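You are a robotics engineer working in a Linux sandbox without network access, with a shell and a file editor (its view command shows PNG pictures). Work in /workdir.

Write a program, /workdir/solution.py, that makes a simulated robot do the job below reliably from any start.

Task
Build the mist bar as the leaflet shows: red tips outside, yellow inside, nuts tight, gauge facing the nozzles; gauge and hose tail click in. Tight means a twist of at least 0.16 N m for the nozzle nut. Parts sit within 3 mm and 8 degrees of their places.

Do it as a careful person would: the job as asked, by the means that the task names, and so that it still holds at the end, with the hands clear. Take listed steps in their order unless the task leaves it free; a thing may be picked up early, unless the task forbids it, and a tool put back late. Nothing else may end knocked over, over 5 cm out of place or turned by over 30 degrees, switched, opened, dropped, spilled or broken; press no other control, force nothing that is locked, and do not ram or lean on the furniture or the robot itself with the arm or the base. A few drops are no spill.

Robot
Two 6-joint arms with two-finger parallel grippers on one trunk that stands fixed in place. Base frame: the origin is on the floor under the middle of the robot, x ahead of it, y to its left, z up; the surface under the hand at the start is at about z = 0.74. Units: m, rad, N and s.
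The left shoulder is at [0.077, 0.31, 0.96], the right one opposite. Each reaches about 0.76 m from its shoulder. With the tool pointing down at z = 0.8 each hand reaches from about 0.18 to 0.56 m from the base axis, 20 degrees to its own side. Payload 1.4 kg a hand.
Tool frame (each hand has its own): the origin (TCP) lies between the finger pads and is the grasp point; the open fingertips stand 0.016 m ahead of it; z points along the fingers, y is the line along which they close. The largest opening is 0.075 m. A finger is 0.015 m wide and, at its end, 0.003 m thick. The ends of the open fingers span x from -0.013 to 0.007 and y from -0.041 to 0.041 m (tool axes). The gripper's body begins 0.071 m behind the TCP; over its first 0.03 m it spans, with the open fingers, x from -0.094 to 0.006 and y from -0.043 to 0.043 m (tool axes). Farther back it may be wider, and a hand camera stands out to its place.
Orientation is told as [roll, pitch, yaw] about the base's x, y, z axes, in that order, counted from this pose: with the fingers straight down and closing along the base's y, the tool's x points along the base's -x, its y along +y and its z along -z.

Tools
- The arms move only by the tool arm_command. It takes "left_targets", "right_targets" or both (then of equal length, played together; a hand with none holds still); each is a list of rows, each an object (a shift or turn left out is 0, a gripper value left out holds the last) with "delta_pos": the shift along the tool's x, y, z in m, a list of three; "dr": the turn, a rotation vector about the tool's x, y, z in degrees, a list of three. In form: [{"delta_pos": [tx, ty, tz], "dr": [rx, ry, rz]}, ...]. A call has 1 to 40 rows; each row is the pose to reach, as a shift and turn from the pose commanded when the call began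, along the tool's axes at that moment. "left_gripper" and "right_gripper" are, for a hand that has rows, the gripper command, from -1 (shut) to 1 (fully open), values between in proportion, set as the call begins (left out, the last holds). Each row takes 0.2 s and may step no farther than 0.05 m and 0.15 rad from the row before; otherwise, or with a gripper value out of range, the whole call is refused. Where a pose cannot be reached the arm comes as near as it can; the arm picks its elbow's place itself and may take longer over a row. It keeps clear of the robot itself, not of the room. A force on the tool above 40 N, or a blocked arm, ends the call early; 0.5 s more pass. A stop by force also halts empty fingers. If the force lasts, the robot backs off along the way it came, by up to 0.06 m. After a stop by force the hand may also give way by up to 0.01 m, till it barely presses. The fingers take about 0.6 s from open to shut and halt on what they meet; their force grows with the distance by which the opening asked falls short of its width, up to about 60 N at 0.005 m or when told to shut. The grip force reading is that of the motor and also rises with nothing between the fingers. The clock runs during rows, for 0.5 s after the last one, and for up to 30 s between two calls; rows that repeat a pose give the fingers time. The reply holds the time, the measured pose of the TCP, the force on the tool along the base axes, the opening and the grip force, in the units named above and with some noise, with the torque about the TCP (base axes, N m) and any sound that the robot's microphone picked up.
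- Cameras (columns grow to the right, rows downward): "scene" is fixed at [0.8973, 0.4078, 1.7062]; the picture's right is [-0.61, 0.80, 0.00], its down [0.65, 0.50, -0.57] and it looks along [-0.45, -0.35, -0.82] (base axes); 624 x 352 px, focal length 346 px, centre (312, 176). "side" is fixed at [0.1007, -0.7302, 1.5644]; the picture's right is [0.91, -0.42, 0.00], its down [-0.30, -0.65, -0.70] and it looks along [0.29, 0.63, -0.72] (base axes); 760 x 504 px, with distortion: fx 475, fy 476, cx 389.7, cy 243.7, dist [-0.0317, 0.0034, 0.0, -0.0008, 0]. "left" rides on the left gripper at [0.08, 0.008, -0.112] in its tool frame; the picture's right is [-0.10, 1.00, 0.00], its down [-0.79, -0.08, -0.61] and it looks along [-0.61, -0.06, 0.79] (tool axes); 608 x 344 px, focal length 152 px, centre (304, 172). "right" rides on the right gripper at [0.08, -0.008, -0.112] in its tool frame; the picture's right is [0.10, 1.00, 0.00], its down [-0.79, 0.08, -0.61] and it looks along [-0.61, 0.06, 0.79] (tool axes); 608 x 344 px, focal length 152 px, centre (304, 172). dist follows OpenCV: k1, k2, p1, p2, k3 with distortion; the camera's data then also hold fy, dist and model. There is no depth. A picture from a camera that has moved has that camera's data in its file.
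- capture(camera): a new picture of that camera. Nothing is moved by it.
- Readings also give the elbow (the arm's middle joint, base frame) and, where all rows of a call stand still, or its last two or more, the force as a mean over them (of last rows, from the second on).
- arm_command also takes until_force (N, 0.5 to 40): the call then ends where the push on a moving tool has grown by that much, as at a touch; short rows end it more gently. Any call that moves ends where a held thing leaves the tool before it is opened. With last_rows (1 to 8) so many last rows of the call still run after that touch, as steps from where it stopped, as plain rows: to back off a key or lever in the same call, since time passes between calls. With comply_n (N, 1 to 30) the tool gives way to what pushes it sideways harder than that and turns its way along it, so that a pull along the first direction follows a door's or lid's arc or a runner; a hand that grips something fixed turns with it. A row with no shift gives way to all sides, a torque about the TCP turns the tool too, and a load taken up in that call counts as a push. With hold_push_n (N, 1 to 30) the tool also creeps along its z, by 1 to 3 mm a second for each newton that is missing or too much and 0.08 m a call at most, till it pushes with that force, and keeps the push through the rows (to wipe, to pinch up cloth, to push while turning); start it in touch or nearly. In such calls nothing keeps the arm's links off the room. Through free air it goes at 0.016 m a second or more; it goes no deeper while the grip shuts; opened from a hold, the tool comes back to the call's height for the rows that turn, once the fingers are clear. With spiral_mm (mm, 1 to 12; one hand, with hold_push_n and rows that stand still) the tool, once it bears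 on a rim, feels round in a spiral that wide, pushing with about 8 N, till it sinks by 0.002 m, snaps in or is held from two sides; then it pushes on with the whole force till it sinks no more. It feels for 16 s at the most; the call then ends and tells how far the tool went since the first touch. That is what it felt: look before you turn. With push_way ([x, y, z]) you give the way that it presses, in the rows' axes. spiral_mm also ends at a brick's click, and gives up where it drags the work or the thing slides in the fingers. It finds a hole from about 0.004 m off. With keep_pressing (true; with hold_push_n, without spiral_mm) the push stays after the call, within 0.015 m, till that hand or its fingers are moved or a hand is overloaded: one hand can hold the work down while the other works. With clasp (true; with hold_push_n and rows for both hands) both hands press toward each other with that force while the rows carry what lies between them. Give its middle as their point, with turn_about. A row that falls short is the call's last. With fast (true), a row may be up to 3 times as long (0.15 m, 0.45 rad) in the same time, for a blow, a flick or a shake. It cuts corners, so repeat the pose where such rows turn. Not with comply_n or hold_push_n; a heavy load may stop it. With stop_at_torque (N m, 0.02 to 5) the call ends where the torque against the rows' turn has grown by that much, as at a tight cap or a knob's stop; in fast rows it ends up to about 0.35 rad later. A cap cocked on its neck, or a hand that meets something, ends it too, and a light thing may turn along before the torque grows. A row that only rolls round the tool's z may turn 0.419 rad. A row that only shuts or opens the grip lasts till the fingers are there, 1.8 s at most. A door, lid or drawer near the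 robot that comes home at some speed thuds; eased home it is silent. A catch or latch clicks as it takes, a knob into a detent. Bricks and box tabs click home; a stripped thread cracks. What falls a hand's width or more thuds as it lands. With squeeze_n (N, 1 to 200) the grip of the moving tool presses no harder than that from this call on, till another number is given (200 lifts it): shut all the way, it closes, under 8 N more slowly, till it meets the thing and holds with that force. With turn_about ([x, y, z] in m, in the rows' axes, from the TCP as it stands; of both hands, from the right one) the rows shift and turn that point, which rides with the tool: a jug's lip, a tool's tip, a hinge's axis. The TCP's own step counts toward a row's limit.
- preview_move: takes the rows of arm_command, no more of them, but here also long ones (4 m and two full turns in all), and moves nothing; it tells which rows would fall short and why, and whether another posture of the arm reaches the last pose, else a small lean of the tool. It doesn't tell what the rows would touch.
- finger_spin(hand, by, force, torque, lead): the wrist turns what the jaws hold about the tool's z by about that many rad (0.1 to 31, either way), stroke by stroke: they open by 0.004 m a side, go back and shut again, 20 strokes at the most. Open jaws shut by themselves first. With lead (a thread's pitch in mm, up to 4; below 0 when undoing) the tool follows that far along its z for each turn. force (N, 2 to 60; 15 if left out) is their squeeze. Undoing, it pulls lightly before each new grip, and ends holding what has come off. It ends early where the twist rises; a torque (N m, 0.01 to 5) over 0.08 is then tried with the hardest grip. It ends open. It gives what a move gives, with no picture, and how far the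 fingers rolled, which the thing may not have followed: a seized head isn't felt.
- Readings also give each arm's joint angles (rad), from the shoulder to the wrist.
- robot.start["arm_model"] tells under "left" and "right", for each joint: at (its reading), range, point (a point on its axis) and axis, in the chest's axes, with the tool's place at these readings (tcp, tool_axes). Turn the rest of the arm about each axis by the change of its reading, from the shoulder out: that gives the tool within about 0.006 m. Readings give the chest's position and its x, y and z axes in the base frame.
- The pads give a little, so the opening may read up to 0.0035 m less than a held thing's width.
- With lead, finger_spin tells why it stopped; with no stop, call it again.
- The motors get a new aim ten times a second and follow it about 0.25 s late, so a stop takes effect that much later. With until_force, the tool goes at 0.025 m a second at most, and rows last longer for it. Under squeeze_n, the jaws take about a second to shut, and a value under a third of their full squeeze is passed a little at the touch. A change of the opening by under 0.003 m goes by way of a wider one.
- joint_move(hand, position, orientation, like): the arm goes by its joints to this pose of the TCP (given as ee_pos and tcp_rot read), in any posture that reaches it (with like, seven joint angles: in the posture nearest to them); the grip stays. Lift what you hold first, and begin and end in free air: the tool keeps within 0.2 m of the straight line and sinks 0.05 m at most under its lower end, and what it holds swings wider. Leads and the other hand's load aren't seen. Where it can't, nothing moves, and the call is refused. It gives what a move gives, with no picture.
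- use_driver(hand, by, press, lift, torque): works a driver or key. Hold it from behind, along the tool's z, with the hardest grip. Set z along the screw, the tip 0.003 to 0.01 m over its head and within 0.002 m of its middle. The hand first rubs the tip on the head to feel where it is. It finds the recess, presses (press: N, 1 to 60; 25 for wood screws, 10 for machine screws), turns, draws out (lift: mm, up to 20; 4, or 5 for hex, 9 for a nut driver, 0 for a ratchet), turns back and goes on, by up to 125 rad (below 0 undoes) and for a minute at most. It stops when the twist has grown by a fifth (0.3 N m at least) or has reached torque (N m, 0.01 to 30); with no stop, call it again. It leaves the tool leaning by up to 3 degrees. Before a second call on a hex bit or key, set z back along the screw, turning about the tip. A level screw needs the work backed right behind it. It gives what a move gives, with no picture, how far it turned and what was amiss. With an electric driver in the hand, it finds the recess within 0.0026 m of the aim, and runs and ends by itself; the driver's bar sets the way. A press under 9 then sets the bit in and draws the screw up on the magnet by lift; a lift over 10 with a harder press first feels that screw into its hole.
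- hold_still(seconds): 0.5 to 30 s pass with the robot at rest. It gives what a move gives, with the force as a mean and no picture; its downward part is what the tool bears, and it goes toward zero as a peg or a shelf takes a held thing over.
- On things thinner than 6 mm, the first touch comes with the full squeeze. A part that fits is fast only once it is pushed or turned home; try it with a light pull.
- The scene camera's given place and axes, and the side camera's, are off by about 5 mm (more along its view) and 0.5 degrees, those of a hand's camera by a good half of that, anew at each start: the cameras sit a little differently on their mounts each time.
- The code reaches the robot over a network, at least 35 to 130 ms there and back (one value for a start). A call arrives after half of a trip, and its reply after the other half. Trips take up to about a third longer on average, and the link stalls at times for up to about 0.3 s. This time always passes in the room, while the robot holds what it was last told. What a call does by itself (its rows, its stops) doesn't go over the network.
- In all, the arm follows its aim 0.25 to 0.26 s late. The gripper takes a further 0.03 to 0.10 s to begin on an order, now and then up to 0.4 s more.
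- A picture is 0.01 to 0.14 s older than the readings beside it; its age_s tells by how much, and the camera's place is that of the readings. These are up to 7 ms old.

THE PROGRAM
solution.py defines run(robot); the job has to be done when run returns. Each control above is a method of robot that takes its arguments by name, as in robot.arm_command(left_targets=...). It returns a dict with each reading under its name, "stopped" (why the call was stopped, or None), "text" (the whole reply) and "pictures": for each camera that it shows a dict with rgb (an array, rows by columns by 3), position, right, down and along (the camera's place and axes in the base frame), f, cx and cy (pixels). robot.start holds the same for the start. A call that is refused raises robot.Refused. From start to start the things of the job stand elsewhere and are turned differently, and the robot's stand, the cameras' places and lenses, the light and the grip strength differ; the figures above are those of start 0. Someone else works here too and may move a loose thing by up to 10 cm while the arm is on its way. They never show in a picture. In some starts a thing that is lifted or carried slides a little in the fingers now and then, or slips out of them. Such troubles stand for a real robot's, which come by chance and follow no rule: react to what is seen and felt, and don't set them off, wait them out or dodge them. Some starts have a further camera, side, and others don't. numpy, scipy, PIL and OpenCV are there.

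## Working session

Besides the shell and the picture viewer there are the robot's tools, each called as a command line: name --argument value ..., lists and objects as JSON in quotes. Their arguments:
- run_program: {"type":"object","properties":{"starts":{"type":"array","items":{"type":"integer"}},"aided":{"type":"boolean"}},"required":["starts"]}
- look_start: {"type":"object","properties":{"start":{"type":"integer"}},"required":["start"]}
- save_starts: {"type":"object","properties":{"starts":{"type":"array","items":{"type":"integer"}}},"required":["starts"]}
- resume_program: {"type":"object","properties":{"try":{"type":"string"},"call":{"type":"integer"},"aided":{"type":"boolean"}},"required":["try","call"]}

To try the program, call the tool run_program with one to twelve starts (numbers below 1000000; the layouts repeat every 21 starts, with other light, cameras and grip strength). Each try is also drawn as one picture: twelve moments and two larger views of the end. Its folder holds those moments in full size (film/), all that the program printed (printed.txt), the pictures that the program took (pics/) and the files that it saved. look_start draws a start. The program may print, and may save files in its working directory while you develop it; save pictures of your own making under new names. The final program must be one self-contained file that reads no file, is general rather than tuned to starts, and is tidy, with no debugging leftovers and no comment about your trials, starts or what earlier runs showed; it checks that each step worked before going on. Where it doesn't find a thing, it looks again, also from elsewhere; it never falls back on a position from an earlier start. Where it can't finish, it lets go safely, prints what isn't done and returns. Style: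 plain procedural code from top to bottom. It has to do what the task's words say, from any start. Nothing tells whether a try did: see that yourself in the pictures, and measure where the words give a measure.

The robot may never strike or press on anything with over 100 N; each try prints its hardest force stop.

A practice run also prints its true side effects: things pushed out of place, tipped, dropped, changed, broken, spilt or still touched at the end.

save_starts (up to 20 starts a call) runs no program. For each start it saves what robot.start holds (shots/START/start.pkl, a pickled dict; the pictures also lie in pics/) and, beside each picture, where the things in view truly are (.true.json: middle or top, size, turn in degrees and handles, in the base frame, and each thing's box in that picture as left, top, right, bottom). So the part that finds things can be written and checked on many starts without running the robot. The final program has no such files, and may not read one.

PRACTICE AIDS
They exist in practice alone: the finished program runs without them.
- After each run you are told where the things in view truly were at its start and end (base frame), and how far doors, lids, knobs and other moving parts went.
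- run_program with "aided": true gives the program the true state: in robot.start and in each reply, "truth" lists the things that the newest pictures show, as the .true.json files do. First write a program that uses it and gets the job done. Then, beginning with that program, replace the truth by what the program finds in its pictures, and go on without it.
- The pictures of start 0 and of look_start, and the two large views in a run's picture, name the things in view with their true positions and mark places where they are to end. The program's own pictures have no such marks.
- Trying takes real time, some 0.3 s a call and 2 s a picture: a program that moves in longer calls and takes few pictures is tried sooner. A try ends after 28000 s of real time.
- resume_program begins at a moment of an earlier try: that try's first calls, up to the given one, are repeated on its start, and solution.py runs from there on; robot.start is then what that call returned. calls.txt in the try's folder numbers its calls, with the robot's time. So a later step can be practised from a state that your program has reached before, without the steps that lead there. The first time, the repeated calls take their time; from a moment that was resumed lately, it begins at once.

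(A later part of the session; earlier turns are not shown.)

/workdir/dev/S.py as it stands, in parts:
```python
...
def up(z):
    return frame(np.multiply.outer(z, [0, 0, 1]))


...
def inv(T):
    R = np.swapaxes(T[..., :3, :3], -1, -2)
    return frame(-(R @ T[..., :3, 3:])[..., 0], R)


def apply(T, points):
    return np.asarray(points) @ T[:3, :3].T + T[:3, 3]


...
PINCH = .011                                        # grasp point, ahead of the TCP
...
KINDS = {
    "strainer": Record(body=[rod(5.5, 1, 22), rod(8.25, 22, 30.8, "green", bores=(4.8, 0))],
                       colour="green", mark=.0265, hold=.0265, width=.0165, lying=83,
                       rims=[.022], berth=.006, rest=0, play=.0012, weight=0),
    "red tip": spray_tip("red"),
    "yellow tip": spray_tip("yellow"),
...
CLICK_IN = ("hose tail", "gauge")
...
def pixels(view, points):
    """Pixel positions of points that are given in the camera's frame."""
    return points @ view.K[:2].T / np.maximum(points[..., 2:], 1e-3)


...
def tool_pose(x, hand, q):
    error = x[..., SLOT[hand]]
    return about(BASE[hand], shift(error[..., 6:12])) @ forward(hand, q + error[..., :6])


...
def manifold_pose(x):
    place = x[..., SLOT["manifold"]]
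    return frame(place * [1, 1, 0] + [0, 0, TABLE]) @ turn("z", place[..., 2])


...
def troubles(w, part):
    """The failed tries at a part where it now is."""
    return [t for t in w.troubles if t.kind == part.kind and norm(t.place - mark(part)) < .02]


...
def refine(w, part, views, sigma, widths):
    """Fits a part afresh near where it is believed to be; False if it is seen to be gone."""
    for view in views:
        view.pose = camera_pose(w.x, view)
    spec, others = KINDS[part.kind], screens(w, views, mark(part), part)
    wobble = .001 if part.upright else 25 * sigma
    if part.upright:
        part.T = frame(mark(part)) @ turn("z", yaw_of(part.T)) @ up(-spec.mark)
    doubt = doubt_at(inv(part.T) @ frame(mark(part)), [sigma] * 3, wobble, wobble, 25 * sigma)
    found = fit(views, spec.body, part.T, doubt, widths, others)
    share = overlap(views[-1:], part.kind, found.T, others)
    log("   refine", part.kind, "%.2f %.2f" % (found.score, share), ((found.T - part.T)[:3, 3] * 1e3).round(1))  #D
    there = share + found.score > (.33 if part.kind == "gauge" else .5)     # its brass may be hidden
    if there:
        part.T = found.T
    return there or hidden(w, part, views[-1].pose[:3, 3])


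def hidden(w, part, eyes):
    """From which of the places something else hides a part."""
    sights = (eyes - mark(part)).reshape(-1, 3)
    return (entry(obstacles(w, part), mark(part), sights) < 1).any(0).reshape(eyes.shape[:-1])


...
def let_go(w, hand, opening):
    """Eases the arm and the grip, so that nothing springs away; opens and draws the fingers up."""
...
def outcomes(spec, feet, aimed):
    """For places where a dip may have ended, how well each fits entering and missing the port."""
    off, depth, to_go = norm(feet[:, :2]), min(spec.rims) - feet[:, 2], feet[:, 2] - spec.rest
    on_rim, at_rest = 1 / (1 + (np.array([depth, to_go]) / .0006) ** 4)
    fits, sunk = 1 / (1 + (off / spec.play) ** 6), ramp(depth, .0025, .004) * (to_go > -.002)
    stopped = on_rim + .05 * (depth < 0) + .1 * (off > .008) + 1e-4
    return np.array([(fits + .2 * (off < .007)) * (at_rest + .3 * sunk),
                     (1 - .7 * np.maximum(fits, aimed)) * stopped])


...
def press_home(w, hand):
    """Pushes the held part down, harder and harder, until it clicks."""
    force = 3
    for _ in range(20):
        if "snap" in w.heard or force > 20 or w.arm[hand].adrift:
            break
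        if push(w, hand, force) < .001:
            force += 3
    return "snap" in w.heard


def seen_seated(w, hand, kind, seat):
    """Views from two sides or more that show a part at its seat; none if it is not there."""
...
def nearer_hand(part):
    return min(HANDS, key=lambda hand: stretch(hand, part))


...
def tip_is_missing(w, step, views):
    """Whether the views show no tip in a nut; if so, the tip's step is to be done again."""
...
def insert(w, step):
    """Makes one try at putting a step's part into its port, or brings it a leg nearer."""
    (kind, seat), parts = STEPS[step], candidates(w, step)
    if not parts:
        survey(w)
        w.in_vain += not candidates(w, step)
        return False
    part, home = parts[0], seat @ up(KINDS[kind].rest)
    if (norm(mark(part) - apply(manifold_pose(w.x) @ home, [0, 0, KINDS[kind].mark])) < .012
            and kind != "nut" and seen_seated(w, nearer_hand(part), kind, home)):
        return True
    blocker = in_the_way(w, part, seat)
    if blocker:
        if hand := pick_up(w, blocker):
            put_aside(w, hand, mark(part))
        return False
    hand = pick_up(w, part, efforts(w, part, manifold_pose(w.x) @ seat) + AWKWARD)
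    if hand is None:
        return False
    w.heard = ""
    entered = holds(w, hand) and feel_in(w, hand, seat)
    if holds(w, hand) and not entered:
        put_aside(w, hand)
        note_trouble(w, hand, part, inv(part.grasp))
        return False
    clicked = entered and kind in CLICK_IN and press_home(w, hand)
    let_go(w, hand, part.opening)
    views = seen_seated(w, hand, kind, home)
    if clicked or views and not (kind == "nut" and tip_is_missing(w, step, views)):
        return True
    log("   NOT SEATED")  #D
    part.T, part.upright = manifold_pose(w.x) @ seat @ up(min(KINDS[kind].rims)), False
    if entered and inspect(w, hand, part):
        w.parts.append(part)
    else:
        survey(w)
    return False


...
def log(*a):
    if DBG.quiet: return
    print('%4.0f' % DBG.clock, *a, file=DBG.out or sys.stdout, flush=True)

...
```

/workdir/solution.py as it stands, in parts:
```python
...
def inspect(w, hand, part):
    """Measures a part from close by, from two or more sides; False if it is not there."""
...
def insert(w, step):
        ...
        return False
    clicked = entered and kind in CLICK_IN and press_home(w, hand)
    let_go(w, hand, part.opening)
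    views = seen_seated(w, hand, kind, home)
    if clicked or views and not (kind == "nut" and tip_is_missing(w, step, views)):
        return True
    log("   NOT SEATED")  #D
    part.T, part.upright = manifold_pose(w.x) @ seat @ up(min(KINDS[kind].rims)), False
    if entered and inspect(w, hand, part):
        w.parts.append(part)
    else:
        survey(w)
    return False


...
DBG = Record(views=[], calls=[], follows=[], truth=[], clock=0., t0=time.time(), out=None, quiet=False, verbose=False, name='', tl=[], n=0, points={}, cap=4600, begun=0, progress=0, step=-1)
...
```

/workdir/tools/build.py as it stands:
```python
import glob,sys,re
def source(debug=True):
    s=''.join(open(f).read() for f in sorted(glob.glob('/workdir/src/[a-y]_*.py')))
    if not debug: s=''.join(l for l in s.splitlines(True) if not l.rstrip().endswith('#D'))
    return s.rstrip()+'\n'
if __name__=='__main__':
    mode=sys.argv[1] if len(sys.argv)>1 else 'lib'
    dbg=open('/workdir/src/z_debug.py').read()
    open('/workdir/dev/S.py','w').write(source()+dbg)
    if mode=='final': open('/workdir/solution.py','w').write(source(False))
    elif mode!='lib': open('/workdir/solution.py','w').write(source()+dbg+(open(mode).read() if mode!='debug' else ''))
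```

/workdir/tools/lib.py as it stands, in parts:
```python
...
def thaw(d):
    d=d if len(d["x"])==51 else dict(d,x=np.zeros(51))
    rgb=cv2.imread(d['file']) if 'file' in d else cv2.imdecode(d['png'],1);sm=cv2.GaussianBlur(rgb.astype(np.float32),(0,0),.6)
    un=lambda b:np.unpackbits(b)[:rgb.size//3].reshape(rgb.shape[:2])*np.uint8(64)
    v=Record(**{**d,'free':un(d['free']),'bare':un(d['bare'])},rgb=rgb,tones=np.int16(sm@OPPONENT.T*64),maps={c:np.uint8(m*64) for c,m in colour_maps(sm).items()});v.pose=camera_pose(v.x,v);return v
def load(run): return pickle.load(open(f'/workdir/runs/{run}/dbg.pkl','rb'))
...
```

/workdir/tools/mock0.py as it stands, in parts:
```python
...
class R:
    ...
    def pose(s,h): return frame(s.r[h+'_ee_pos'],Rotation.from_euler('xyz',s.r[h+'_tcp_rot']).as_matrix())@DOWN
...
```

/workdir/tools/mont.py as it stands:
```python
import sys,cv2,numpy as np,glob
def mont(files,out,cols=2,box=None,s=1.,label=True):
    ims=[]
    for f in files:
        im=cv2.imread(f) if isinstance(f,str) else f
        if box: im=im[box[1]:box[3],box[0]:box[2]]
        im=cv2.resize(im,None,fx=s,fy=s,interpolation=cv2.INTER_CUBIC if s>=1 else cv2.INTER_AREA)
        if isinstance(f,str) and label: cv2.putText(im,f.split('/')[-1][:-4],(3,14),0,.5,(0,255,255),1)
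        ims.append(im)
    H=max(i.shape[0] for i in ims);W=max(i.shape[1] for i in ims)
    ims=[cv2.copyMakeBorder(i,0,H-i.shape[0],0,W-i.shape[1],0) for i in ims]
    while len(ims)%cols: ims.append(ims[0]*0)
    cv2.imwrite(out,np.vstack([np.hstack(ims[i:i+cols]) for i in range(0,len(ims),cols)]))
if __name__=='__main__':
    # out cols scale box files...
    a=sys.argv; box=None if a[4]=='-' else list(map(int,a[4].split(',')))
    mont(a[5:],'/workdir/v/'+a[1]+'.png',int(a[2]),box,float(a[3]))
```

```bash
cd /workdir; cat src/f_survey.py src/z_debug.py
```

```text
# ---------------------------------------------------------------- finding things

CELL = .004
GRID = np.dstack(np.meshgrid(np.arange(.1, 1, CELL), np.arange(-.85, .85, CELL), [TABLE]))
ON_TABLE = spread(.008, .008, .001, .003, .003, .04)


def from_above(views, colours, height):
    """For each colour, the share of the views that show it at a height over each cell."""
    points, total, votes = GRID + [0, 0, height], 200., dict.fromkeys(colours, 0.)
    for view in views:
        seen = apply(inv(view.pose), points)
        uv, weight = pixels(view, seen), in_sight(view, points) * view.K[0, 0] / norm(seen)
        total = total + weight
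        for colour in colours:
            votes[colour] = votes[colour] + weight * sample(view.maps[colour], uv)
    return {colour: (vote / total).astype(np.float32) for colour, vote in votes.items()}


def peaks(score, apart, least, most):
    """Cells of a map that are the best within a distance, the best first."""
    score, found = score.copy(), []
    while score.max() > least and len(found) < most:
        found.append(np.unravel_index(score.argmax(), score.shape))
        score[norm(GRID - GRID[found[-1]]) < apart] = -np.inf
    return found


def footprints(wood, patches, yaws, least):
    """Poses at which patches (weight, x0, x1, y0, y1) of bare and covered table fit best."""
    span = np.arange(-70, 71) * CELL
    across, along = np.meshgrid(span, span)
    scores = []
    for yaw in yaws:
        x = across * np.cos(yaw) + along * np.sin(yaw)
        y = along * np.cos(yaw) - across * np.sin(yaw)
        masks = [(x > x0) & (x < x1) & (y > y0) & (y < y1) for _, x0, x1, y0, y1 in patches]
        kernel = sum(patch[0] * mask / mask.sum() for patch, mask in zip(patches, masks))
        scores.append(cv2.filter2D(wood, -1, kernel, borderType=cv2.BORDER_CONSTANT))
    best = np.argmax(scores, 0)
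    return [frame(GRID[cell]) @ turn("z", yaws[best[cell]])
            for cell in peaks(np.max(scores, 0), .08, least, 6)]


def find_furniture(w, views):
    """Finds the table's outline, the leaflet, and the two boards with their holders."""
    wood = from_above(views, ["wood"], .004)["wood"]
    _, labels, stats, _ = cv2.connectedComponentsWithStats((wood > .6).astype(np.uint8))
    bare = labels == 1 + stats[1:, cv2.CC_STAT_AREA].argmax()
    hull = cv2.convexHull(cv2.findNonZero(bare.astype(np.uint8)))
    top = cv2.fillConvexPoly(np.zeros(bare.shape, np.uint8), hull, 1)
    w.table = cv2.distanceTransform(top, cv2.DIST_L2, 5) * CELL     # distance from its edge

    patches = [(1, -.21, .21, -.02, 0), (-1.6, -.21, .21, 0, .03),
               (.3, -.23, -.21, 0, .02), (.3, .21, .23, 0, .02)]
    leaflets = [fit(views, LEAFLET, T, 2 * ON_TABLE, (5, 3, 2, 1.2))
                for T in footprints(wood, patches, np.radians(np.arange(-160, -20, 2.5)), .4)]
    w.leaflet = placed(max(leaflets, key=lambda f: f.score).T, LEAFLET) if leaflets else []

    w.furniture, w.boards = list(w.leaflet), []
    patches = [(-1, -.13, .13, -.13, .13)]
    for a, b in ((.13, .15), (-.15, -.13)):
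        patches += [(.25, a, b, -.13, .13), (.25, -.13, .13, a, b)]
    boards = [fit(views, BOARD, T, ON_TABLE, (3, 2, 1.2))
              for T in footprints(wood, patches, np.radians(np.arange(0, 90, 3)), .3)]
    for board in sorted(boards, key=lambda b: -b.score):
        middle = board.T[:3, 3]
        if (board.score > .35 and all(distance(s, middle) > .09 for s in w.boards)
                and all(distance(s, middle + [0, 0, .17]) > .1 for s in w.leaflet)):
            options = [(fit(views, BOARD + rings, T, ON_TABLE / 9, (1,)), rings)
                       for T in board.T @ turn("z", np.arange(4) * np.pi / 2) for rings in HOLDERS]
            board, rings = max(options, key=lambda o: (o[0].score - .2) * o[0].count)
            flat = frame([*board.T[:2, 3], TABLE]) @ turn("z", yaw_of(board.T))
            w.boards += placed(flat, BOARD)
            w.furniture += placed(flat, BOARD + rings)
    log("furniture", len(w.leaflet), len(w.boards), len(w.furniture))  #D


def surface(w, point):
    on_board = any(distance(s, np.array([*point[:2], TABLE + .004])) < 0 for s in w.boards)
    return TABLE + .008 * on_board


def underside(kind, T):
    return min(T[2, 3], corners(placed(T, KINDS[kind].body))[:, 2].min())


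def resting(w, kind, point, yaw, tipped=0):
    """Pose of a part, tipped by so many degrees, that rests with its mark over a point."""
    axis = "y" if tipped == ON_RIM else "x"
    T = turn("z", yaw) @ turn(axis, np.radians(tipped)) @ up(-KINDS[kind].mark)
    return frame([*point[:2], surface(w, point) - underside(kind, T)]) @ T


def mark(part):
    return apply(part.T, [0, 0, KINDS[part.kind].mark])


def window(view, point, radius):
    """Pixels of a round patch about a point, and their distance from it in radii."""
    seen = apply(inv(view.pose), point)
    u = np.cross(seen, [0, 1, 0])
    axes = np.array([u, np.cross(seen, u)])
    steps = np.stack(np.meshgrid(*[np.linspace(-1, 1, 41)] * 2), -1).reshape(-1, 2)
    steps = steps[norm(steps) <= 1]
    patch = seen + radius * steps @ (axes / norm(axes)[:, None])
    usable = in_sight(view, apply(view.pose, patch))
    return pixels(view, patch)[usable], norm(steps)[usable]


def colour_middle(views, colour, point):
    """Triangulates the middle of the patch of a colour that lies near a point."""
    for radius in (.026, .02, .02):
        A, b = np.eye(3) * .02, point * .02
        for view in views:
            uv, off = window(view, point, radius)
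            weight = sample(view.maps[colour], uv) * (1 - off ** 4)
            if weight.sum() > 20:
                d = rays(view, weight @ uv / weight.sum())
                across = np.eye(3) - np.outer(d, d) / (d @ d)
                A, b = A + across, b + across @ view.pose[:3, 3]
        point = np.linalg.solve(A, b)
    return point


def overlap(views, kind, T, others):
    """How well the colour that a part would show at T matches the views, from 0 to 1."""
    spec, shares = KINDS[kind], []
    solids = placed(T, spec.body)
    for view in views:
        uv, _ = window(view, apply(T, [0, 0, spec.mark]), .024 if kind == "nut" else .02)
        if len(uv):
            depth = entry(solids + others, view.pose[:3, 3], rays(view, uv))
            first = np.where(np.isfinite(depth.min(0)), depth.argmin(0), -1)
            due = np.isin(first, [i for i, s in enumerate(solids) if s.colour == spec.colour])
            shown = sample(view.maps[spec.colour], uv)
            shares.append((2 * shown[due].sum(), due.sum() + shown[due | (first < 0)].sum()))
    both, either = np.sum(shares + [(0, 30)], 0)
    return both / either


def screens(w, views, point, without=None):
    """The solids that may hide something at a point from the views."""
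    sight = np.vstack([np.linspace(point, view.pose[:3, 3], 30) for view in views])
    return [s for s in obstacles(w, without) if distance(s, sight).min() < .025]


def locate(w, kind, views, point, without=None):
    """Finds how a part near a point stands, leans or lies."""
    spec, others = KINDS[kind], screens(w, views, point, without)
    point, yaws = colour_middle(views, spec.colour, point), np.arange(12) * np.pi / 6
    perched = min(distance(s, point) for s in placed(manifold_pose(w.x), MANIFOLD)) < .03
    ways = [(yaw, 0, .02, 0) for yaw in yaws[:6 if kind == "gauge" else 1]]
    ways += [(yaw, spec.lying, .06, .04) for yaw in yaws]
    if kind == "gauge":
        ways += [(yaw, ON_RIM, .1, .06) for yaw in yaws]
    else:
        ways += [(0, 180, .02, .06)] + [(yaw, 40, .3, .07) for yaw in yaws[::2]]
    results = []
    for yaw, tipped, wobble, unlikely in ways:
        T = resting(w, kind, point, yaw, tipped)
        start = up(point[2] - apply(T, [0, 0, spec.mark])[2]) @ T
        doubt = doubt_at(inv(start) @ frame(point), .005, .005, .005, wobble, wobble, .25)
        found = fit(views, spec.body, start if perched else T, doubt, (3, 1.8, 1), others, start)
        found.kind, found.overlap = kind, overlap(views, kind, found.T, others)
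        afloat = underside(kind, found.T) - surface(w, point)
        afloat = min(afloat, 0) if perched else afloat
        found.merit = found.score + found.overlap - unlikely - min(.2, 1500 * afloat ** 2)
        found.upright = tipped == 0 and not perched
        results.append(found)
    return max(results, key=lambda found: found.merit)


def troubles(w, part):
    """The failed tries at a part where it now is."""
    return [t for t in w.troubles if t.kind == part.kind and norm(t.place - mark(part)) < .02]


def note_trouble(w, hand, part, grasp):
    """Remembers a grasp that came to nothing, so that the next one will differ."""
    w.troubles.append(Record(kind=part.kind, place=mark(part), hand=hand, T=part.T @ grasp))


def credit(w, part):
    """How far a find is believed; the manifold's shadows and brass mimic parts."""
    x, y, _ = apply(inv(manifold_pose(w.x)), mark(part))
    return (part.merit + (part.kind == "hose tail") - .15 * len(troubles(w, part))
            - .5 * (abs(x) < .12 and -.04 < y < .065))


def find_parts(w, views, wanted):
    """Finds the loose parts; wanted lists the kind of each."""
    manifold, masked = placed(manifold_pose(w.x), MANIFOLD + fitted_solids(w)), []
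    for view in views:
        free = np.ones_like(view.free)
        for solid in w.leaflet + [s for s in manifold if s.round or s.colour]:
            blot(view, free, apply(inv(view.pose), corners([solid])))
        masked.append(within(view, view.free * cv2.erode(free, np.ones((3, 3)))))
    colours, heights = sorted({KINDS[kind].colour for kind in wanted}), np.arange(.008, .06, .009)
    layers, found, w.parts = [from_above(masked, colours, h) for h in heights], [], []
    for colour in colours:
        blur, tried = 2 if colour == "black" else 1, []
        votes = np.array([cv2.GaussianBlur(layer[colour], (0, 0), blur) for layer in layers])
        for cell in peaks(votes.max(0) * (w.table > 0), .02, .08, 50):
            point = GRID[cell] + [0, 0, heights[votes.argmax(0)[cell]]]
            seen = [(view, apply(inv(view.pose), [point]))
                    for view in masked if in_sight(view, [point])]
            seen.sort(key=lambda s: -s[0].K[0, 0] / norm(s[1][0])
                      * (.2 + sample(s[0].maps[colour], pixels(*s))[0]))
            best = [view for view, _ in seen[:4]]
            point = colour_middle(best, colour, point)
            if len(best) > 1 and len(tried) < 14 and all(norm(point - p) > .012 for p in tried):
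                tried.append(point)
                found += [locate(w, kind, best, point) for kind in sorted(set(wanted))
                          if KINDS[kind].colour == colour]
    DBG.found = found  #D
    for part in sorted(found, key=lambda p: -credit(w, p)):
        taken = manifold + [s for p in w.parts for s in placed(p.T, KINDS[p.kind].body)]
        alike = [p for p in w.parts if p.kind == part.kind]
        if (part.merit > .7 and len(alike) < wanted.count(part.kind)
                and min(distance(s, mark(part)) for s in taken) > .003
                and all(norm(mark(part) - mark(p)) > .017 for p in alike)):
            w.parts.append(part)




# ======================================================== debugging only
import pickle, time, traceback, sys, os, resource
np.set_printoptions(precision=4, suppress=True, linewidth=200)
DBG = Record(views=[], calls=[], follows=[], truth=[], clock=0., t0=time.time(), out=None, quiet=False, verbose=False, name='', tl=[], n=0, points={}, cap=4600, begun=0, progress=0, step=-1)
TRUE_NAMES = {'nozzle strainer': 'strainer', 'red spray tip': 'red tip', 'yellow spray tip': 'yellow tip', 'nozzle nut': 'nut', 'hose tail': 'hose tail', 'pressure gauge': 'gauge'}
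HALF = {'strainer': .0155, 'red tip': .009, 'yellow tip': .009, 'nut': .011, 'hose tail': .028, 'gauge': .0395}

def log(*a):
    if DBG.quiet: return
    print('%4.0f' % DBG.clock, *a, file=DBG.out or sys.stdout, flush=True)

class Spy:
    def __init__(s, robot):
        s.robot = robot; s.start = robot.start; s.Refused = robot.Refused
        if s.start.get('clock', 1) > 0:
            s.start = dict(robot.hold_still(seconds=.5)); s.start['pictures'] = {h: robot.capture(camera=h)['pictures'][h] for h in HANDS}
        DBG.truth = robot.start.get('truth') or []; DBG.out = open('out.txt', 'w'); DBG.t0 = time.time(); DBG.begun = DBG.progress = robot.start.get('clock', 0)
    def __getattr__(s, name):
        def call(**k):
            DBG.n += 1
            if DBG.clock - DBG.begun > DBG.cap or DBG.clock - DBG.progress > 900: raise TimeoutError
            r = getattr(s.robot, name)(**k)
            DBG.truth = r.get('truth') or DBG.truth; DBG.clock = r.get('clock', DBG.clock)
            return r
        return call

def note_call(w, hand, options):
    r = w.reply
    ex = {k: v for k, v in r.items() if not k.startswith(('left_', 'right_', 'chest', 'text', 'truth', 'pictures', 'clock', 'stop')) and 'allow a turn' not in k}
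    if ex or r['stopped']: log('   !', hand, r['stopped'], ex, r[hand + '_ft_force'])
    DBG.calls.append(dict(hand=hand, aim=w.arm[hand].aim, q=w.arm[hand].q, clock=r['clock'], F=r[hand + '_ft_force'], M=r[hand + '_torque'], gap=w.arm[hand].gap))

def note_follow(w, hand, path, lead, way, learn):
    DBG.follows.append(dict(hand=hand, path=np.array(path), lead=lead, way=way, learn=learn, q=w.arm[hand].q, clock=DBG.clock))

def note_view(w, view):
    view.index = len(DBG.views)
    d = {k: v for k, v in vars(view).items() if k not in ('rgb', 'tones', 'maps', 'free', 'bare')}
    os.makedirs('views', exist_ok=True); cv2.imwrite('views/%d.png' % view.index, view.rgb); del view.rgb
    d.update(file=os.path.abspath('views/%d.png' % view.index), free=np.packbits(view.free > .5), bare=np.packbits(view.bare > .5), truth=DBG.truth, clock=DBG.clock, x=w.x.copy(), P=w.P.astype(np.float32), name=sys._getframe(3).f_code.co_name if sys._getframe(2).f_code.co_name == 'look' else 'survey', fitted=dict(w.fitted), parts=[(p.kind, p.T) for p in w.parts], furniture=w.furniture)
    if view.camera in HANDS:
        a = w.arm[view.camera]; d.update(aim=a.aim, gap=a.gap, held=(a.part.kind, a.part.grasp) if a.part else None)
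    DBG.views.append(d)

def checkpoint(w):
    if 2 * len(w.fitted) - len(w.loose) > DBG.step: DBG.step, DBG.progress = 2 * len(w.fitted) - len(w.loose), max(DBG.clock, DBG.begun)
    d = {k: v for k, v in vars(w).items() if k not in ('robot', 'reply')}
    d['parts'] = [Record(**{k: v for k, v in vars(p).items() if k != 'views'}) for p in w.parts]
    DBG.points[DBG.n] = pickle.dumps(d)

def restore(w):
    import os
    if w.robot.start.get('clock', 1) > 0:
        run, n = open('/workdir/dev/resume.txt').read().split()
        vars(w).update(pickle.loads(pickle.load(open('/workdir/runs/%s/dbg.pkl' % run, 'rb'))['points'][int(n)]))
        for arm in w.arm.values(): arm.adrift = True
    DBG.w = w

def dump():
    pickle.dump(dict(views=DBG.views, calls=DBG.calls, follows=DBG.follows, points=DBG.points), open('dbg.pkl', 'wb'))
    print('sim %.0f s, real %.0f s, cpu %.0f s, %d views, %d MB' % (DBG.clock, time.time() - DBG.t0, time.process_time(), len(DBG.views), resource.getrusage(0).ru_maxrss / 1024))

def true_near(w, kind, point):
    m = [t for t in DBG.truth if 'manif' in t['name']]
    if m: DBG.man = m[0]
    m = getattr(DBG, 'man', None)
    T = [t for t in DBG.truth if TRUE_NAMES.get(t['name']) == kind]
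    if not m or not T: return None
    off = np.r_[w.x[48:50] - m['centre'][:2], 0]
    t = min(T, key=lambda t: norm(t['centre'] + off - point))
    return dict(t, c=t['centre'] + off, rel=apply(inv(manifold_pose(w.x)), t['centre'] + off), m=m)

def versus(w, part, T=None):
    c = apply(part.T if T is None else T, [0, 0, HALF[part.kind]]); t = true_near(w, part.kind, c)
    return 'err %s tilt %s yaw %s' % (((c - t['c']) * 1e3).round(1), t['tilt'], t['yaw']) if t else ''

def seated(w, kind, seat):
    c = apply(seat, [0, 0, HALF[kind]]); t = true_near(w, kind, apply(manifold_pose(w.x), c))
    return 'TRUE %s tilt %s yaw %s man %s %s' % (((t['rel'] - c) * 1e3).round(1), t['tilt'], t['yaw'], t['m']['centre'][:2], t['m']['yaw']) if t else ''

def note_parts(w):
    log('parts', len(w.parts), ' '.join('%s%.1f@%.3f,%.3f/%d' % (p.kind[0], p.merit, *mark(p)[:2], np.degrees(lean(p.T))) for p in w.parts))

def run(robot, job=run):
    try: job(robot)
    except TimeoutError: print('TIMEOUT')
    except Exception: traceback.print_exc(file=sys.stdout)
    print('fitted', len(DBG.w.fitted), 'loose', len(DBG.w.loose)); dump()
```

```bash
cd /workdir; W=170 tools/g 035_start91 1800 2100 "." | head -90
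```

```text
1800 soft 8 0.023 9.3
1801 soft 2 0.023 6.9
1810 seated? 0.60 0.90 [0.4 0.5 1.1 14.4 -7.3 0.1] TRUE [-0.7 -0.2 -0.] tilt 0 yaw 69.0
1810 STEP 13 gauge put_in call 889
1810 route gauge left tilt 58 cost 0.9 9.0 slant 0.0 side 0 VIA [0.38 -0.034 0.74] 0
1840 locate gauge 1.40 0.62 0.80 2 err [-2. 2. 3.7] tilt 0 yaw -155.0
1840 dial 199 -0.84 [0.01 0.203 0.41]
1840 dial 200 -0.65 [0.011 0.231 0.45]
1840 route gauge left tilt 66 cost 4.4 6.6 slant 0.0 side 1 
1846 refine gauge 0.56 0.77 [2.4 -1.3 -1.8]
1846 refine gauge 0.58 0.78 [0.6 -0.2 -0.2]
1846 take 0 [4.6 -2.5 -41.6] err [1.4 -0.1 1.7] tilt 0 yaw -155.0
1851 refine gauge 0.51 0.76 [0.3 0.5 0.2]
1851 take 1 [1.2 0.6 1.6] err [1.8 0.4 1.9] tilt 0 yaw -155.0
1859 nudge 8 [-0.9 0.1 0.3] [0.8 1.3 0.1]
1859 refine gauge 0.55 0.76 [0.2 -0.4 0.5]
1859 take 2 [-0.3 -0.4 2.] err [1.9 0.1 2.4] tilt 0 yaw -155.0
1867 nudge 8 [1.6 0.1 2.8] [-0.5 0.5 -1.4]
1867 refine gauge 0.59 0.75 [-0.3 -0.2 0.3]
1867 take 3 [1.7 -0.4 4.4] err [1.7 -0.1 2.7] tilt 0 yaw -155.0
1873 nudge 6 [1. -0. 1.6] [-0.1 -1.2 1.5]
1873 refine gauge 0.55 0.76 [-0.3 -0.2 -0.3]
1873 take 4 [1.2 -0.3 2.7] err [1.5 -0.2 2.4] tilt 0 yaw -155.0
1877 gap 0.0493 0.049 [-2.2 0.3 64.]
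1880 held 0.42 0.42 0.74 [-3.8 -0.5 -0. 7.1] [-3.5 -0.4 0.7 44.3] 0.0486 err [1.4 1.4 2.9] tilt 4 yaw -154.0
1880 bring cost 0.4
1886 held 0.48 0.49 0.79 [-3.5 -0.4 -0. 4.5] [-3.3 -0.4 -0.5 44.3] 0.0486 err [0.1 -1.4 1.] tilt 2 yaw -127.0
1886 dip aim [0.2 -0. 17.] foot [-2. 2.2 17.] TRUE [-1.2 -3. 16.5] tilt 2 yaw -127.0
1894 nudge 8 [0.6 -0.6 0.2] [-0.6 7.8 4.]
1896 push 2 [0.5 0.5 -4.6] 
1898 push 3.5 [-0.9 1.1 -7.5] 
1898 held 0.42 0.43 0.73 [-3.1 -0.6 -0.2 4.8] [-2.7 -0.6 -0.6 44.4] 0.0486 err [0.6 0.6 -0.8] tilt 3 yaw -127.0
1898 foot 0 [-0.6 2.3 1.4] in 0.79 TRUE [-1.1 -1.6 1.5] tilt 3 yaw -127.0
1900 held 0.42 0.45 0.77 [-3.1 -0.6 -0.4 7.7] [-3.6 -0.6 -0.1 -58.] 0.0486 err [0.2 -0.5 1.5] tilt 3 yaw -127.0
1900 dip aim [5.1 -4.6 17.] foot [-1.2 2.4 11.1] TRUE [-1.8 -2.3 11.5] tilt 3 yaw -127.0
1900 bring cost 0.1
1903 held 0.41 0.50 0.76 [-2.9 -0.7 -0.2 13.4] [-2.8 -0.3 -1.3 72.4] 0.0486 err [0.1 -1.2 0.6] tilt 3 yaw -127.0
1903 dip aim [5.1 -4.6 17.] foot [-2.9 4.1 16.3] TRUE [-1.4 -4.4 16.5] tilt 3 yaw -127.0
1903 bring cost 0.1
1907 held 0.42 0.41 0.69 [-3.2 -0.4 0. 1.3] [-3.4 -0.2 -0.3 -15.2] 0.0486 err [0.8 0.2 0.4] tilt 4 yaw -127.0
1907 dip aim [5.1 -4.6 17.] foot [-1.7 2.4 19.5] TRUE [0.2 -3.2 19.5] tilt 4 yaw -127.0
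1907 bring cost 0.1
1910 held 0.40 0.46 0.68 [-3.2 -0.4 -0.1 3.6] [-2.8 -0.4 -1.7 69.5] 0.0486 err [0.9 0.3 0.9] tilt 5 yaw -127.0
1910 dip aim [5.1 -4.6 17.] foot [-2.3 1.3 20.] TRUE [1. -2.6 19.5] tilt 5 yaw -127.0
1910 bring cost 0.1
1913 held 0.39 0.44 0.67 [-3.2 -0.3 -0. 0.3] [-2.8 -0.6 -1.6 60.9] 0.0486 err [1.3 0.4 0.5] tilt 5 yaw -127.0
1913 dip aim [5.1 -4.6 17.] foot [-0.4 0.8 20.6] TRUE [0.4 -1.8 20.5] tilt 5 yaw -127.0
1916 nudge 3 [-0.1 -0.5 -0.2] [-1.6 1. 0.6]
1918 push 2 [-0.2 0.5 -0.8] 
1920 push 3.5 [-0.2 0. -0.8] 
1920 held 0.37 0.44 0.65 [-3.3 -0.3 -0.3 6.1] [-3. -0.4 -0.8 60.3] 0.0486 err [0.2 1.2 -1.4] tilt 6 yaw -127.0
1920 foot 1 [3.6 -2.9 14.3] in 0.00 TRUE [1.1 3.9 14.5] tilt 6 yaw -127.0
1921 held 0.36 0.43 0.70 [-3.2 -0.5 -0.4 10.8] [-3. -0.4 -0.9 64.9] 0.0486 err [0.5 0.7 1.3] tilt 6 yaw -127.0
1921 dip aim [-1.3 1.5 17.] foot [3.2 -3.8 14.2] TRUE [1.1 3.9 14.5] tilt 6 yaw -127.0
1927 nudge 6 [0.2 -0.1 0.3] [5.4 3.2 -2.9]
1930 push 2 [-0. 0.3 -0.6] 
1931 push 3.5 [-0.8 -0.4 -0.8] 
1931 held 0.43 0.43 0.78 [-3.1 -0.7 -0.1 3.] [-3.7 -0.2 -0.2 -51.8] 0.0486 err [-0.7 -1.1 -0.8] tilt 5 yaw -127.0
1931 foot 2 [-3.6 0.6 13.9] in 0.00 TRUE [-0.5 -3.7 13.5] tilt 5 yaw -127.0
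1932 held 0.43 0.43 0.78 [-3. -0.7 -0.1 4.5] [-3.6 -0.2 -0.1 -55.4] 0.0486 err [0.3 -0.3 1.9] tilt 5 yaw -127.0
1932 dip aim [-0. 0.1 17.] foot [-3.1 0.9 13.9] TRUE [0.3 -3.1 13.5] tilt 5 yaw -127.0
1935 nudge 2 [0.3 -0.3 0.8] [-2. -1. -0.5]
1937 push 2 [0.2 0.7 -2.9] 
1938 push 3.5 [-0.5 0.6 -6.] 
1938 held 0.40 0.42 0.67 [-3.2 -0.3 -0.3 2.9] [-3.2 -0.5 -0.7 8.] 0.0486 err [-0.2 0.7 -0.5] tilt 6 yaw -126.0
1938 foot 3 [0.2 4.9 5.] in 0.93 TRUE [-2.6 -2.8 4.5] tilt 6 yaw -126.0
1940 push 3 [1.2 -0.5 0.1] 
1941 push 6 [-0.6 0.4 -1.9] 
1943 push 6 [-0.2 -0.1 -0.4] 
1945 ! left stopped in row 4 (left hand): the arm was blocked; the commanded pose is now the measured one {} [0.0, 1.4, 1.2]
1945 push 9 [0.9 -0.3 2.3] 
1947 soft 8 0.049 10.1
1948 soft 2 0.0493 6.7
1952 anchor left False [0. -0.1 -2.7 -1.3 2.5 -0.2]
1957 seated? 0.57 0.85 [0.3 1.4 1.1 9.6 0.1 16.6] TRUE [-0.2 -0.9 1.5] tilt 0 yaw -127.0
```

```bash
cd /workdir; cat tools/fv.py; cat tools/st.py | head -60; W=150 tools/g 035_start155 960 1200 "." | head -70
```

```text
# fv.py RUN:index ... : crops round the pinch point, by view index or t<clock>
from lib import *
R=int(os.environ.get('R',42));size=int(os.environ.get('SIZE',300));ims=[];cache={}
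for a in sys.argv[1:]:
    run,i=a.split(':');run=run.replace('/','_start');D=cache.setdefault(run,cache.get(run) or load(run));V=D['views']
    i=int(np.argmin([abs(v['clock']-float(i[1:])) for v in V])) if i[0]=='t' else int(i)
    d=V[i];v=thaw(d);T=tool_pose(v.x,v.camera,v.q);u=pixels(v,apply(inv(v.pose)@T,[0,0,PINCH])).astype(int)
    box=(max(0,u[0]-R),max(0,u[1]-R),min(608,u[0]+R),min(344,u[1]+R))
    ims.append(draw(v,MANIFOLD[:1],size,dots=False,text='%s %d %d'%(run[-3:],i,d['clock']),box=box))
if os.path.exists('v/a.png'): os.remove('v/a.png')
mont(ims,'v/a.png',int(os.environ.get('COLS',4)))
# st.py RUN N : parts at a checkpoint against the truth
from lib import *
def state(run,n=None,t=None):
    D=load(run);w=world(int(run.split('start')[1]))
    n=max(k for k in D['points'] if k<=n)
    vars(w).update(pickle.loads(D['points'][n]));return w,D
if __name__=='__main__':
    w,D=state(sys.argv[1],int(sys.argv[2]))
    print(w.x[48:])
    for p in w.parts: print(p.kind,mark(p).round(3),round(np.degrees(lean(p.T))),round(p.merit,2))
 962 seated? 0.63 0.64 [1. -0.1 0.3 29.7 -38.9 0.2] TRUE [1.2 0.2 -0.] tilt 0 yaw 90.0
 962 STEP 7 yellow tip put_in call 494
 962 route yellow tip left tilt 156 cost 11.8 30.1 slant 0.35 side 24 VIA [0.492 0.238 0.75] 103
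 987 locate yellow tip 1.48 0.64 0.84 1 err [2.3 -3.5 1.6] tilt 0 yaw -118.0
 991 locate yellow tip 1.52 0.67 0.85 0 err [2. -3.4 1.8] tilt 0 yaw -118.0
 991 route yellow tip left tilt 58 cost 2.3 3.9 slant 0.0 side 35 
 996 refine yellow tip 0.67 0.72 [-0. -0. -0.]
 996 refine yellow tip 0.62 0.73 [-0. -0.3 0.1]
 996 take 0 [2. -0.9 -17.4] err [2. -3.7 1.8] tilt 0 yaw -118.0
 998 refine yellow tip 0.31 0.24 [0.5 2.3 0.6]
 998 take 1 [1.6 2.2 -0.3] err [2.5 -1.5 2.4] tilt 0 yaw -118.0
1003 nudge 5 [0.3 -0.7 0.8] [-4.1 4. -2.6]
1003 refine yellow tip 0.25 0.01 [0.1 0.4 1.1]
1003 take 2 [0.4 -0.7 1.1] err [2.5 -1.5 2.4] tilt 0 yaw -118.0
1006 NOT TAKEN yellow tip [0.7463 0.1263 0.7594] False
1006 STEP 7 yellow tip put_in call 512
1006 route yellow tip left tilt 56 cost 3.6 5.1 slant 0.0 side 35 
1015 locate yellow tip 1.48 0.69 0.80 0 err [0.2 -2.6 1.9] tilt 0 yaw -118.0
1015 route yellow tip left tilt 56 cost 3.5 4.9 slant 0.0 side 35 
1020 refine yellow tip 0.64 0.70 [-0.2 0.5 0.3]
1020 refine yellow tip 0.61 0.71 [0.4 1.2 -0.]
1020 take 0 [3.2 0. -12.2] err [0.4 -1. 2.1] tilt 0 yaw -118.0
1022 refine yellow tip 0.36 0.29 [0.5 1.1 0.4]
1022 take 1 [2.5 0.4 0.7] err [0.9 0.2 2.5] tilt 0 yaw -118.0
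1026 nudge 4 [0.4 -0. 0.4] [-1.5 2.5 -1.8]
1026 refine yellow tip 0.28 0.10 [0.2 -0. 2.]
1026 take 2 [-0.1 -0.2 -0.2] err [0.9 0.2 2.5] tilt 0 yaw -118.0
1029 NOT TAKEN yellow tip [0.7447 0.1279 0.7595] False
1029 STEP 7 yellow tip put_in call 527
1029 route yellow tip left tilt 56 cost 5.0 6.4 slant 0.0 side 35 
1039 locate yellow tip 1.52 0.68 0.84 1 err [2.5 -4.1 1.1] tilt 0 yaw -118.0
1039 route yellow tip left tilt 58 cost 5.4 7.0 slant 0.0 side 35 
1044 refine yellow tip 0.60 0.68 [-2.7 1.4 1.4]
1044 refine yellow tip 0.54 0.69 [0.1 0.8 0.3]
1044 take 0 [2.1 0.7 -6.6] err [-0.1 -1.9 2.8] tilt 0 yaw -118.0
1052 nudge 8 [0.7 -0.6 1.2] [-3.3 4.2 -2.1]
1052 refine yellow tip 0.18 0.03 [0.1 0.2 0.2]
1052 take 1 [1. -0.7 1.4] err [-0.1 -1.9 2.8] tilt 0 yaw -118.0
1054 NOT TAKEN yellow tip [0.7437 0.1258 0.7598] False
1095 fingers left 0.96 [0. -0.5]
1135 fingers right 0.95 [0.1 -0.3]
1140 furniture 1 2 13
1140 parts 7 h1.4@0.448,0.165/0 n1.7@0.359,-0.090/0 n1.7@0.222,-0.163/0 n1.5@0.498,-0.117/0 n1.5@0.345,0.136/0 g1.0@0.274,-0.043/0 y1.2@0.744,0.127/0
1140 STEP 7 yellow tip put_in call 581
1140 route yellow tip left tilt 56 cost 7.4 8.8 slant 0.0 side 35 
1178 locate yellow tip 1.44 0.64 0.80 1 err [1. 0.3 1.7] tilt 0 yaw -118.0
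1178 route yellow tip left tilt 58 cost 6.6 8.2 slant 0.0 side 35 
1182 refine yellow tip 0.62 0.73 [0.3 -0.5 0.1]
1182 refine yellow tip 0.66 0.76 [-0. -0.7 0.2]
1182 take 0 [4.4 -1.9 -11.9] err [1.3 -0.9 2.] tilt 0 yaw -118.0
1184 refine yellow tip 0.29 0.14 [0.1 0.1 0.5]
1184 take 1 [2.1 -0.3 0.2] err [1.3 -0.9 2.] tilt 0 yaw -118.0
1187 NOT TAKEN yellow tip [0.7448 0.1261 0.759] False
1187 STEP 7 yellow tip put_in call 591
1187 route yellow tip left tilt 56 cost 7.9 9.3 slant 0.0 side 34 
1197 locate yellow tip 1.52 0.70 0.81 0 err [3.6 -1.3 1.1] tilt 0 yaw -118.0
1197 route yellow tip left tilt 58 cost 8.6 10.1 slant 0.0 side 35 
```

```bash
cd /workdir; R=36 SIZE=300 python tools/fv.py 035/155:t996 035/155:t998 035/155:t1003 035/155:t1026 035/155:t1044 035/155:t1052 035/155:t1182 035/155:t1184; cat tools/lib.py | head -50
```

```text
import os; os.environ["OPENBLAS_NUM_THREADS"]="1"
import sys,json,glob,pickle,time; sys.path.insert(0,'/workdir/dev'); sys.path.insert(0,'/workdir/tools')
import S
from S import *
from mont import mont
np.set_printoptions(precision=4,suppress=True,linewidth=190)
NAMES={'nozzle strainer':'strainer','red spray tip':'red tip','yellow spray tip':'yellow tip','nozzle nut':'nut','hose tail':'hose tail','pressure gauge':'gauge'}
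HALF={'strainer':.0155,'red tip':.009,'yellow tip':.009,'nut':.011,'hose tail':.028,'gauge':.0395}
def truth(s):
    T={}
    for f in glob.glob(f'/workdir/shots/{s}/pics/*.true.json'):
        for t in json.load(open(f))['things']: T[(t['name'],tuple(t['centre']))]=t
    return list(T.values())
def start(s): return pickle.load(open(f'/workdir/shots/{s}/start.pkl','rb'))
def draw(view,solids,size=300,pad=10,dots=True,text='',box=None):
    uv=outline(within(view,getattr(view,"bare",view.free)),solids,[])[1];H,W=view.rgb.shape[:2]
    al=pixels(view,apply(inv(view.pose),corners(solids)))
    x0,y0,x1,y1=box or (*np.clip(al.min(0)-pad,0,[W-9,H-9]).astype(int),*np.clip(al.max(0)+pad,9,[W,H]).astype(int))
    s=min(size/(x1-x0),size/(y1-y0))
    im=cv2.resize(view.rgb[y0:y1,x0:x1,::-1],None,fx=s,fy=s,interpolation=cv2.INTER_CUBIC)
    for u in uv if dots else (): cv2.circle(im,tuple((((u-[x0,y0]+.5)*s-.5)*8).round().astype(int).tolist()),8,(255,0,255),-1,cv2.LINE_AA,3)
    cv2.putText(im,text,(3,13),0,.45,(0,255,255),1)
    return im
def thaw(d):
    d=d if len(d["x"])==51 else dict(d,x=np.zeros(51))
    rgb=cv2.imread(d['file']) if 'file' in d else cv2.imdecode(d['png'],1);sm=cv2.GaussianBlur(rgb.astype(np.float32),(0,0),.6)
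    un=lambda b:np.unpackbits(b)[:rgb.size//3].reshape(rgb.shape[:2])*np.uint8(64)
    v=Record(**{**d,'free':un(d['free']),'bare':un(d['bare'])},rgb=rgb,tones=np.int16(sm@OPPONENT.T*64),maps={c:np.uint8(m*64) for c,m in colour_maps(sm).items()});v.pose=camera_pose(v.x,v);return v
def load(run): return pickle.load(open(f'/workdir/runs/{run}/dbg.pkl','rb'))
def world(s=0):
    return begin(Record(start=start(s%21)))
def surveyed(run,n=18):
    D=load(run);w=world();V=[thaw(d) for d in D['views'][:n]];q=DBG.quiet;DBG.quiet=True
    for v in V: calibrate(w,v,True)
    for v in V: v.pose=camera_pose(w.x,v)
    DBG.quiet=q;T={(t['name'],tuple(t['centre'])):t for v in V for t in v.truth}.values()
    m=[t for t in T if 'manif' in t['name']][0]
    A=manifold_pose(w.x)@inv(frame([*m['centre'][:2],TABLE])@turn('z',np.radians(m['yaw'])))
    return w,V,[dict(t,c=apply(A,t['centre']),T=A@frame(t['centre'])@turn('z',np.radians(t['yaw']))) for t in T]
cv2.setNumThreads(1)
```

View /workdir/v/a.png

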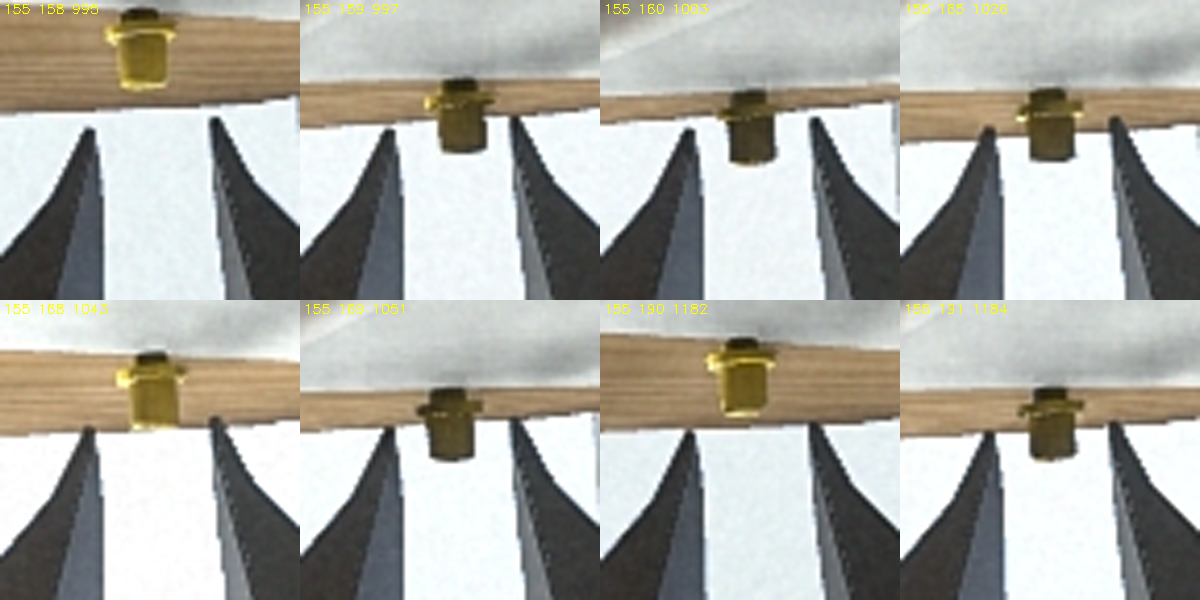

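```bash
cd /workdir; cat > /tmp/a.py <<'E'
import sys; sys.path.insert(0,'/workdir/tools')
from lib import *
D=load('035_start155');V=D['views']
for i,(cx,cy) in ((158,(143,60)),(159,(162,130)),(160,(152,140)),(165,(153,140)),(169,(150,140))):
    v=thaw(V[i]);T=tool_pose(v.x,v.camera,v.q);u=pixels(v,apply(inv(v.pose)@T,[0,0,PINCH])).astype(int)
    x,y=int(u[0]-36+cx*72/300),int(u[1]-36+cy*72/300)
    sm=cv2.GaussianBlur(v.rgb.astype(np.float32),(0,0),.6);p=sm[y-1:y+2,x-2:x+3].reshape(-1,3).mean(0)
    lg=np.log(sm+8);a,b=lg[...,0]-lg[...,1],lg[...,1]-lg[...,2]
    wood = (a + b > .33) & (np.abs(a - .23) < .14) & (np.abs(b - .3) < .14)
    print(i,p,a[y,x],b[y,x],wood.mean(),np.median(a[wood]),np.median(b[wood]),v.maps['yellow'][y,x])
E
python /tmp/a.py
```

```text
158 [120.1056  99.5269  35.4212] 0.17596054 0.9100721 0.18748087515299877 0.16797614 0.29304147 64
159 [85.0262 73.476  41.3427] 0.13547516 0.51986766 0.2298232864137087 0.16813803 0.2959888 0
160 [69.2123 61.3016 41.9448] 0.107755184 0.3243208 0.24790104804161567 0.16636324 0.29425192 0
165 [81.7077 71.7639 43.3472] 0.12489653 0.46604323 0.22857539014687883 0.16729021 0.2940235 0
169 [85.5972 75.9285 45.9481] 0.10867357 0.47147036 0.23624923500611994 0.16667604 0.29497075 0
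```

```bash
cd /workdir; cp -r src /tmp/src_035; cat > /tmp/e.py <<'E'
import sys; sys.path.insert(0,'/workdir/tools'); from sub import *
sub('''    there = share + found.score > (.33 if part.kind == "gauge" else .5)     # its brass may be hidden
    if there:''','''    there = share + found.score > (.15 if troubles(w, part) else .33 if part.kind == "gauge" else .5)
    if there:''',1)
sub('''    """Fits a part afresh near where it is believed to be; False if it is seen to be gone."""
''','''    """Fits a part afresh near where it is believed to be; False if it is seen to be gone.

    The hand's shadow may dull a part's colour, so less will do after a failed try."""
''',1)
sub('''    there = share + found.score > (.15 if troubles(w, part) else .33 if part.kind == "gauge" else .5)
    if there:
        part.T = found.T
    return there or hidden(w, part, views[-1].pose[:3, 3])''','''    if share + found.score > (.18 if troubles(w, part) else .33 if part.kind == "gauge" else .5):
        part.T = found.T
        return True
    return hidden(w, part, views[-1].pose[:3, 3])''',1)
sub(".1 * (off > .008) + 1e-4",".1 * (off > .011) + 1e-4",1)
sub('''            and kind != "nut" and seen_seated(w, nearer_hand(part), kind, home)):''','''            and kind not in ("nut", *CLICK_IN) and seen_seated(w, nearer_hand(part), kind, home)):''',1)
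sub('''    clicked = entered and kind in CLICK_IN and press_home(w, hand)
    let_go(w, hand, part.opening)
    views = seen_seated(w, hand, kind, home)
    if clicked or views and not (kind == "nut" and tip_is_missing(w, step, views)):
        return True
    log("   NOT SEATED")  #D
    part.T, part.upright = manifold_pose(w.x) @ seat @ up(min(KINDS[kind].rims)), False
''','''    if entered and kind in CLICK_IN:
        press_home(w, hand)
    let_go(w, hand, part.opening)
    views = seen_seated(w, hand, kind, home)
    placed_well = "snap" in w.heard if kind in CLICK_IN else views
    if placed_well and not (kind == "nut" and tip_is_missing(w, step, views)):
        return True
    log("   NOT SEATED")  #D
    part.T = manifold_pose(w.x) @ (home if views else seat @ up(min(KINDS[kind].rims)))
    part.upright = False
''',1)
sub('''            force += 3
    return "snap" in w.heard
''','''            force += 3
''',1)
E
python /tmp/e.py; python tools/build.py; grep -h "heard\|snap" runs/035_start*/out.txt | grep '!' | sed 's/^ *[0-9]* *//' | cut -c1-110 | sed 's/\[.*//' | sort | uniq -c | sort -rn | head; grep -c "snap" runs/03[2-5]_start*/out.txt | tr '\n' ' '
```

```text
     10 ! right None {'heard': 'snap'} 
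      7 ! left None {'heard': 'snap'} 
runs/032_start63/out.txt:4 runs/032_start64/out.txt:4 runs/032_start66/out.txt:4 runs/032_start69/out.txt:4 runs/032_start70/out.txt:4 runs/032_start76/out.txt:4 runs/032_start78/out.txt:4 runs/032_start80/out.txt:4 runs/032_start81/out.txt:4 runs/032_start82/out.txt:4 runs/033_start100/out.txt:4 runs/033_start134/out.txt:4 runs/033_start146/out.txt:4 runs/033_start65/out.txt:2 runs/033_start67/out.txt:4 runs/033_start68/out.txt:4 runs/033_start72/out.txt:4 runs/033_start74/out.txt:4 runs/033_start77/out.txt:4 runs/033_start96/out.txt:0 runs/034_start96/out.txt:0 runs/035_start117/out.txt:4 runs/035_start121/out.txt:4 runs/035_start155/out.txt:0 runs/035_start167/out.txt:4 runs/035_start73/out.txt:4 runs/035_start86/out.txt:4 runs/035_start87/out.txt:4 runs/035_start88/out.txt:4 runs/035_start91/out.txt:2 runs/035_start98/out.txt:4 
```

```bash
cd /workdir; cat > /tmp/e.py <<'E'
import sys; sys.path.insert(0,'/workdir/tools'); from sub import *
sub("    if entered and inspect(w, hand, part):","    if (entered or views) and inspect(w, hand, part):",1)
E
python /tmp/e.py; cat tools/build.py; grep STEP runs/035_start91/out.txt | tail -5
cat > /tmp/cap.py <<'E'

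DBG.cap=700
_skipped=set()
def press_home(w, hand, real=press_home):
    k=w.arm[hand].part.kind
    if k in _skipped: real(w, hand)
    _skipped.add(k)
E
python tools/build.py /tmp/cap.py; tail -12 solution.py
```

```text
import glob,sys,re
def source(debug=True):
    s=''.join(open(f).read() for f in sorted(glob.glob('/workdir/src/[a-y]_*.py')))
    if not debug: s=''.join(l for l in s.splitlines(True) if not l.rstrip().endswith('#D'))
    return s.rstrip()+'\n'
if __name__=='__main__':
    mode=sys.argv[1] if len(sys.argv)>1 else 'lib'
    dbg=open('/workdir/src/z_debug.py').read()
    open('/workdir/dev/S.py','w').write(source()+dbg)
    if mode=='final': open('/workdir/solution.py','w').write(source(False))
    elif mode!='lib': open('/workdir/solution.py','w').write(source()+dbg+(open(mode).read() if mode!='debug' else ''))
1224 STEP 9 nut tighten call 634
1404 STEP 10 nut tighten call 704
1592 STEP 11 nut tighten call 787
1750 STEP 12 hose tail put_in call 855
1810 STEP 13 gauge put_in call 889
def run(robot, job=run):
    try: job(robot)
    except TimeoutError: print('TIMEOUT')
    except Exception: traceback.print_exc(file=sys.stdout)
    print('fitted', len(DBG.w.fitted), 'loose', len(DBG.w.loose)); dump()

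DBG.cap=700
_skipped=set()
def press_home(w, hand, real=press_home):
    k=w.arm[hand].part.kind
    if k in _skipped: real(w, hand)
    _skipped.add(k)
```

```bash
cd /workdir; echo "035_start91 855" > dev/resume.txt; ls runs | tail -12
```

```text
033_start96
034_start96
035_start117
035_start121
035_start155
035_start167
035_start73
035_start86
035_start87
035_start88
035_start91
035_start98
```

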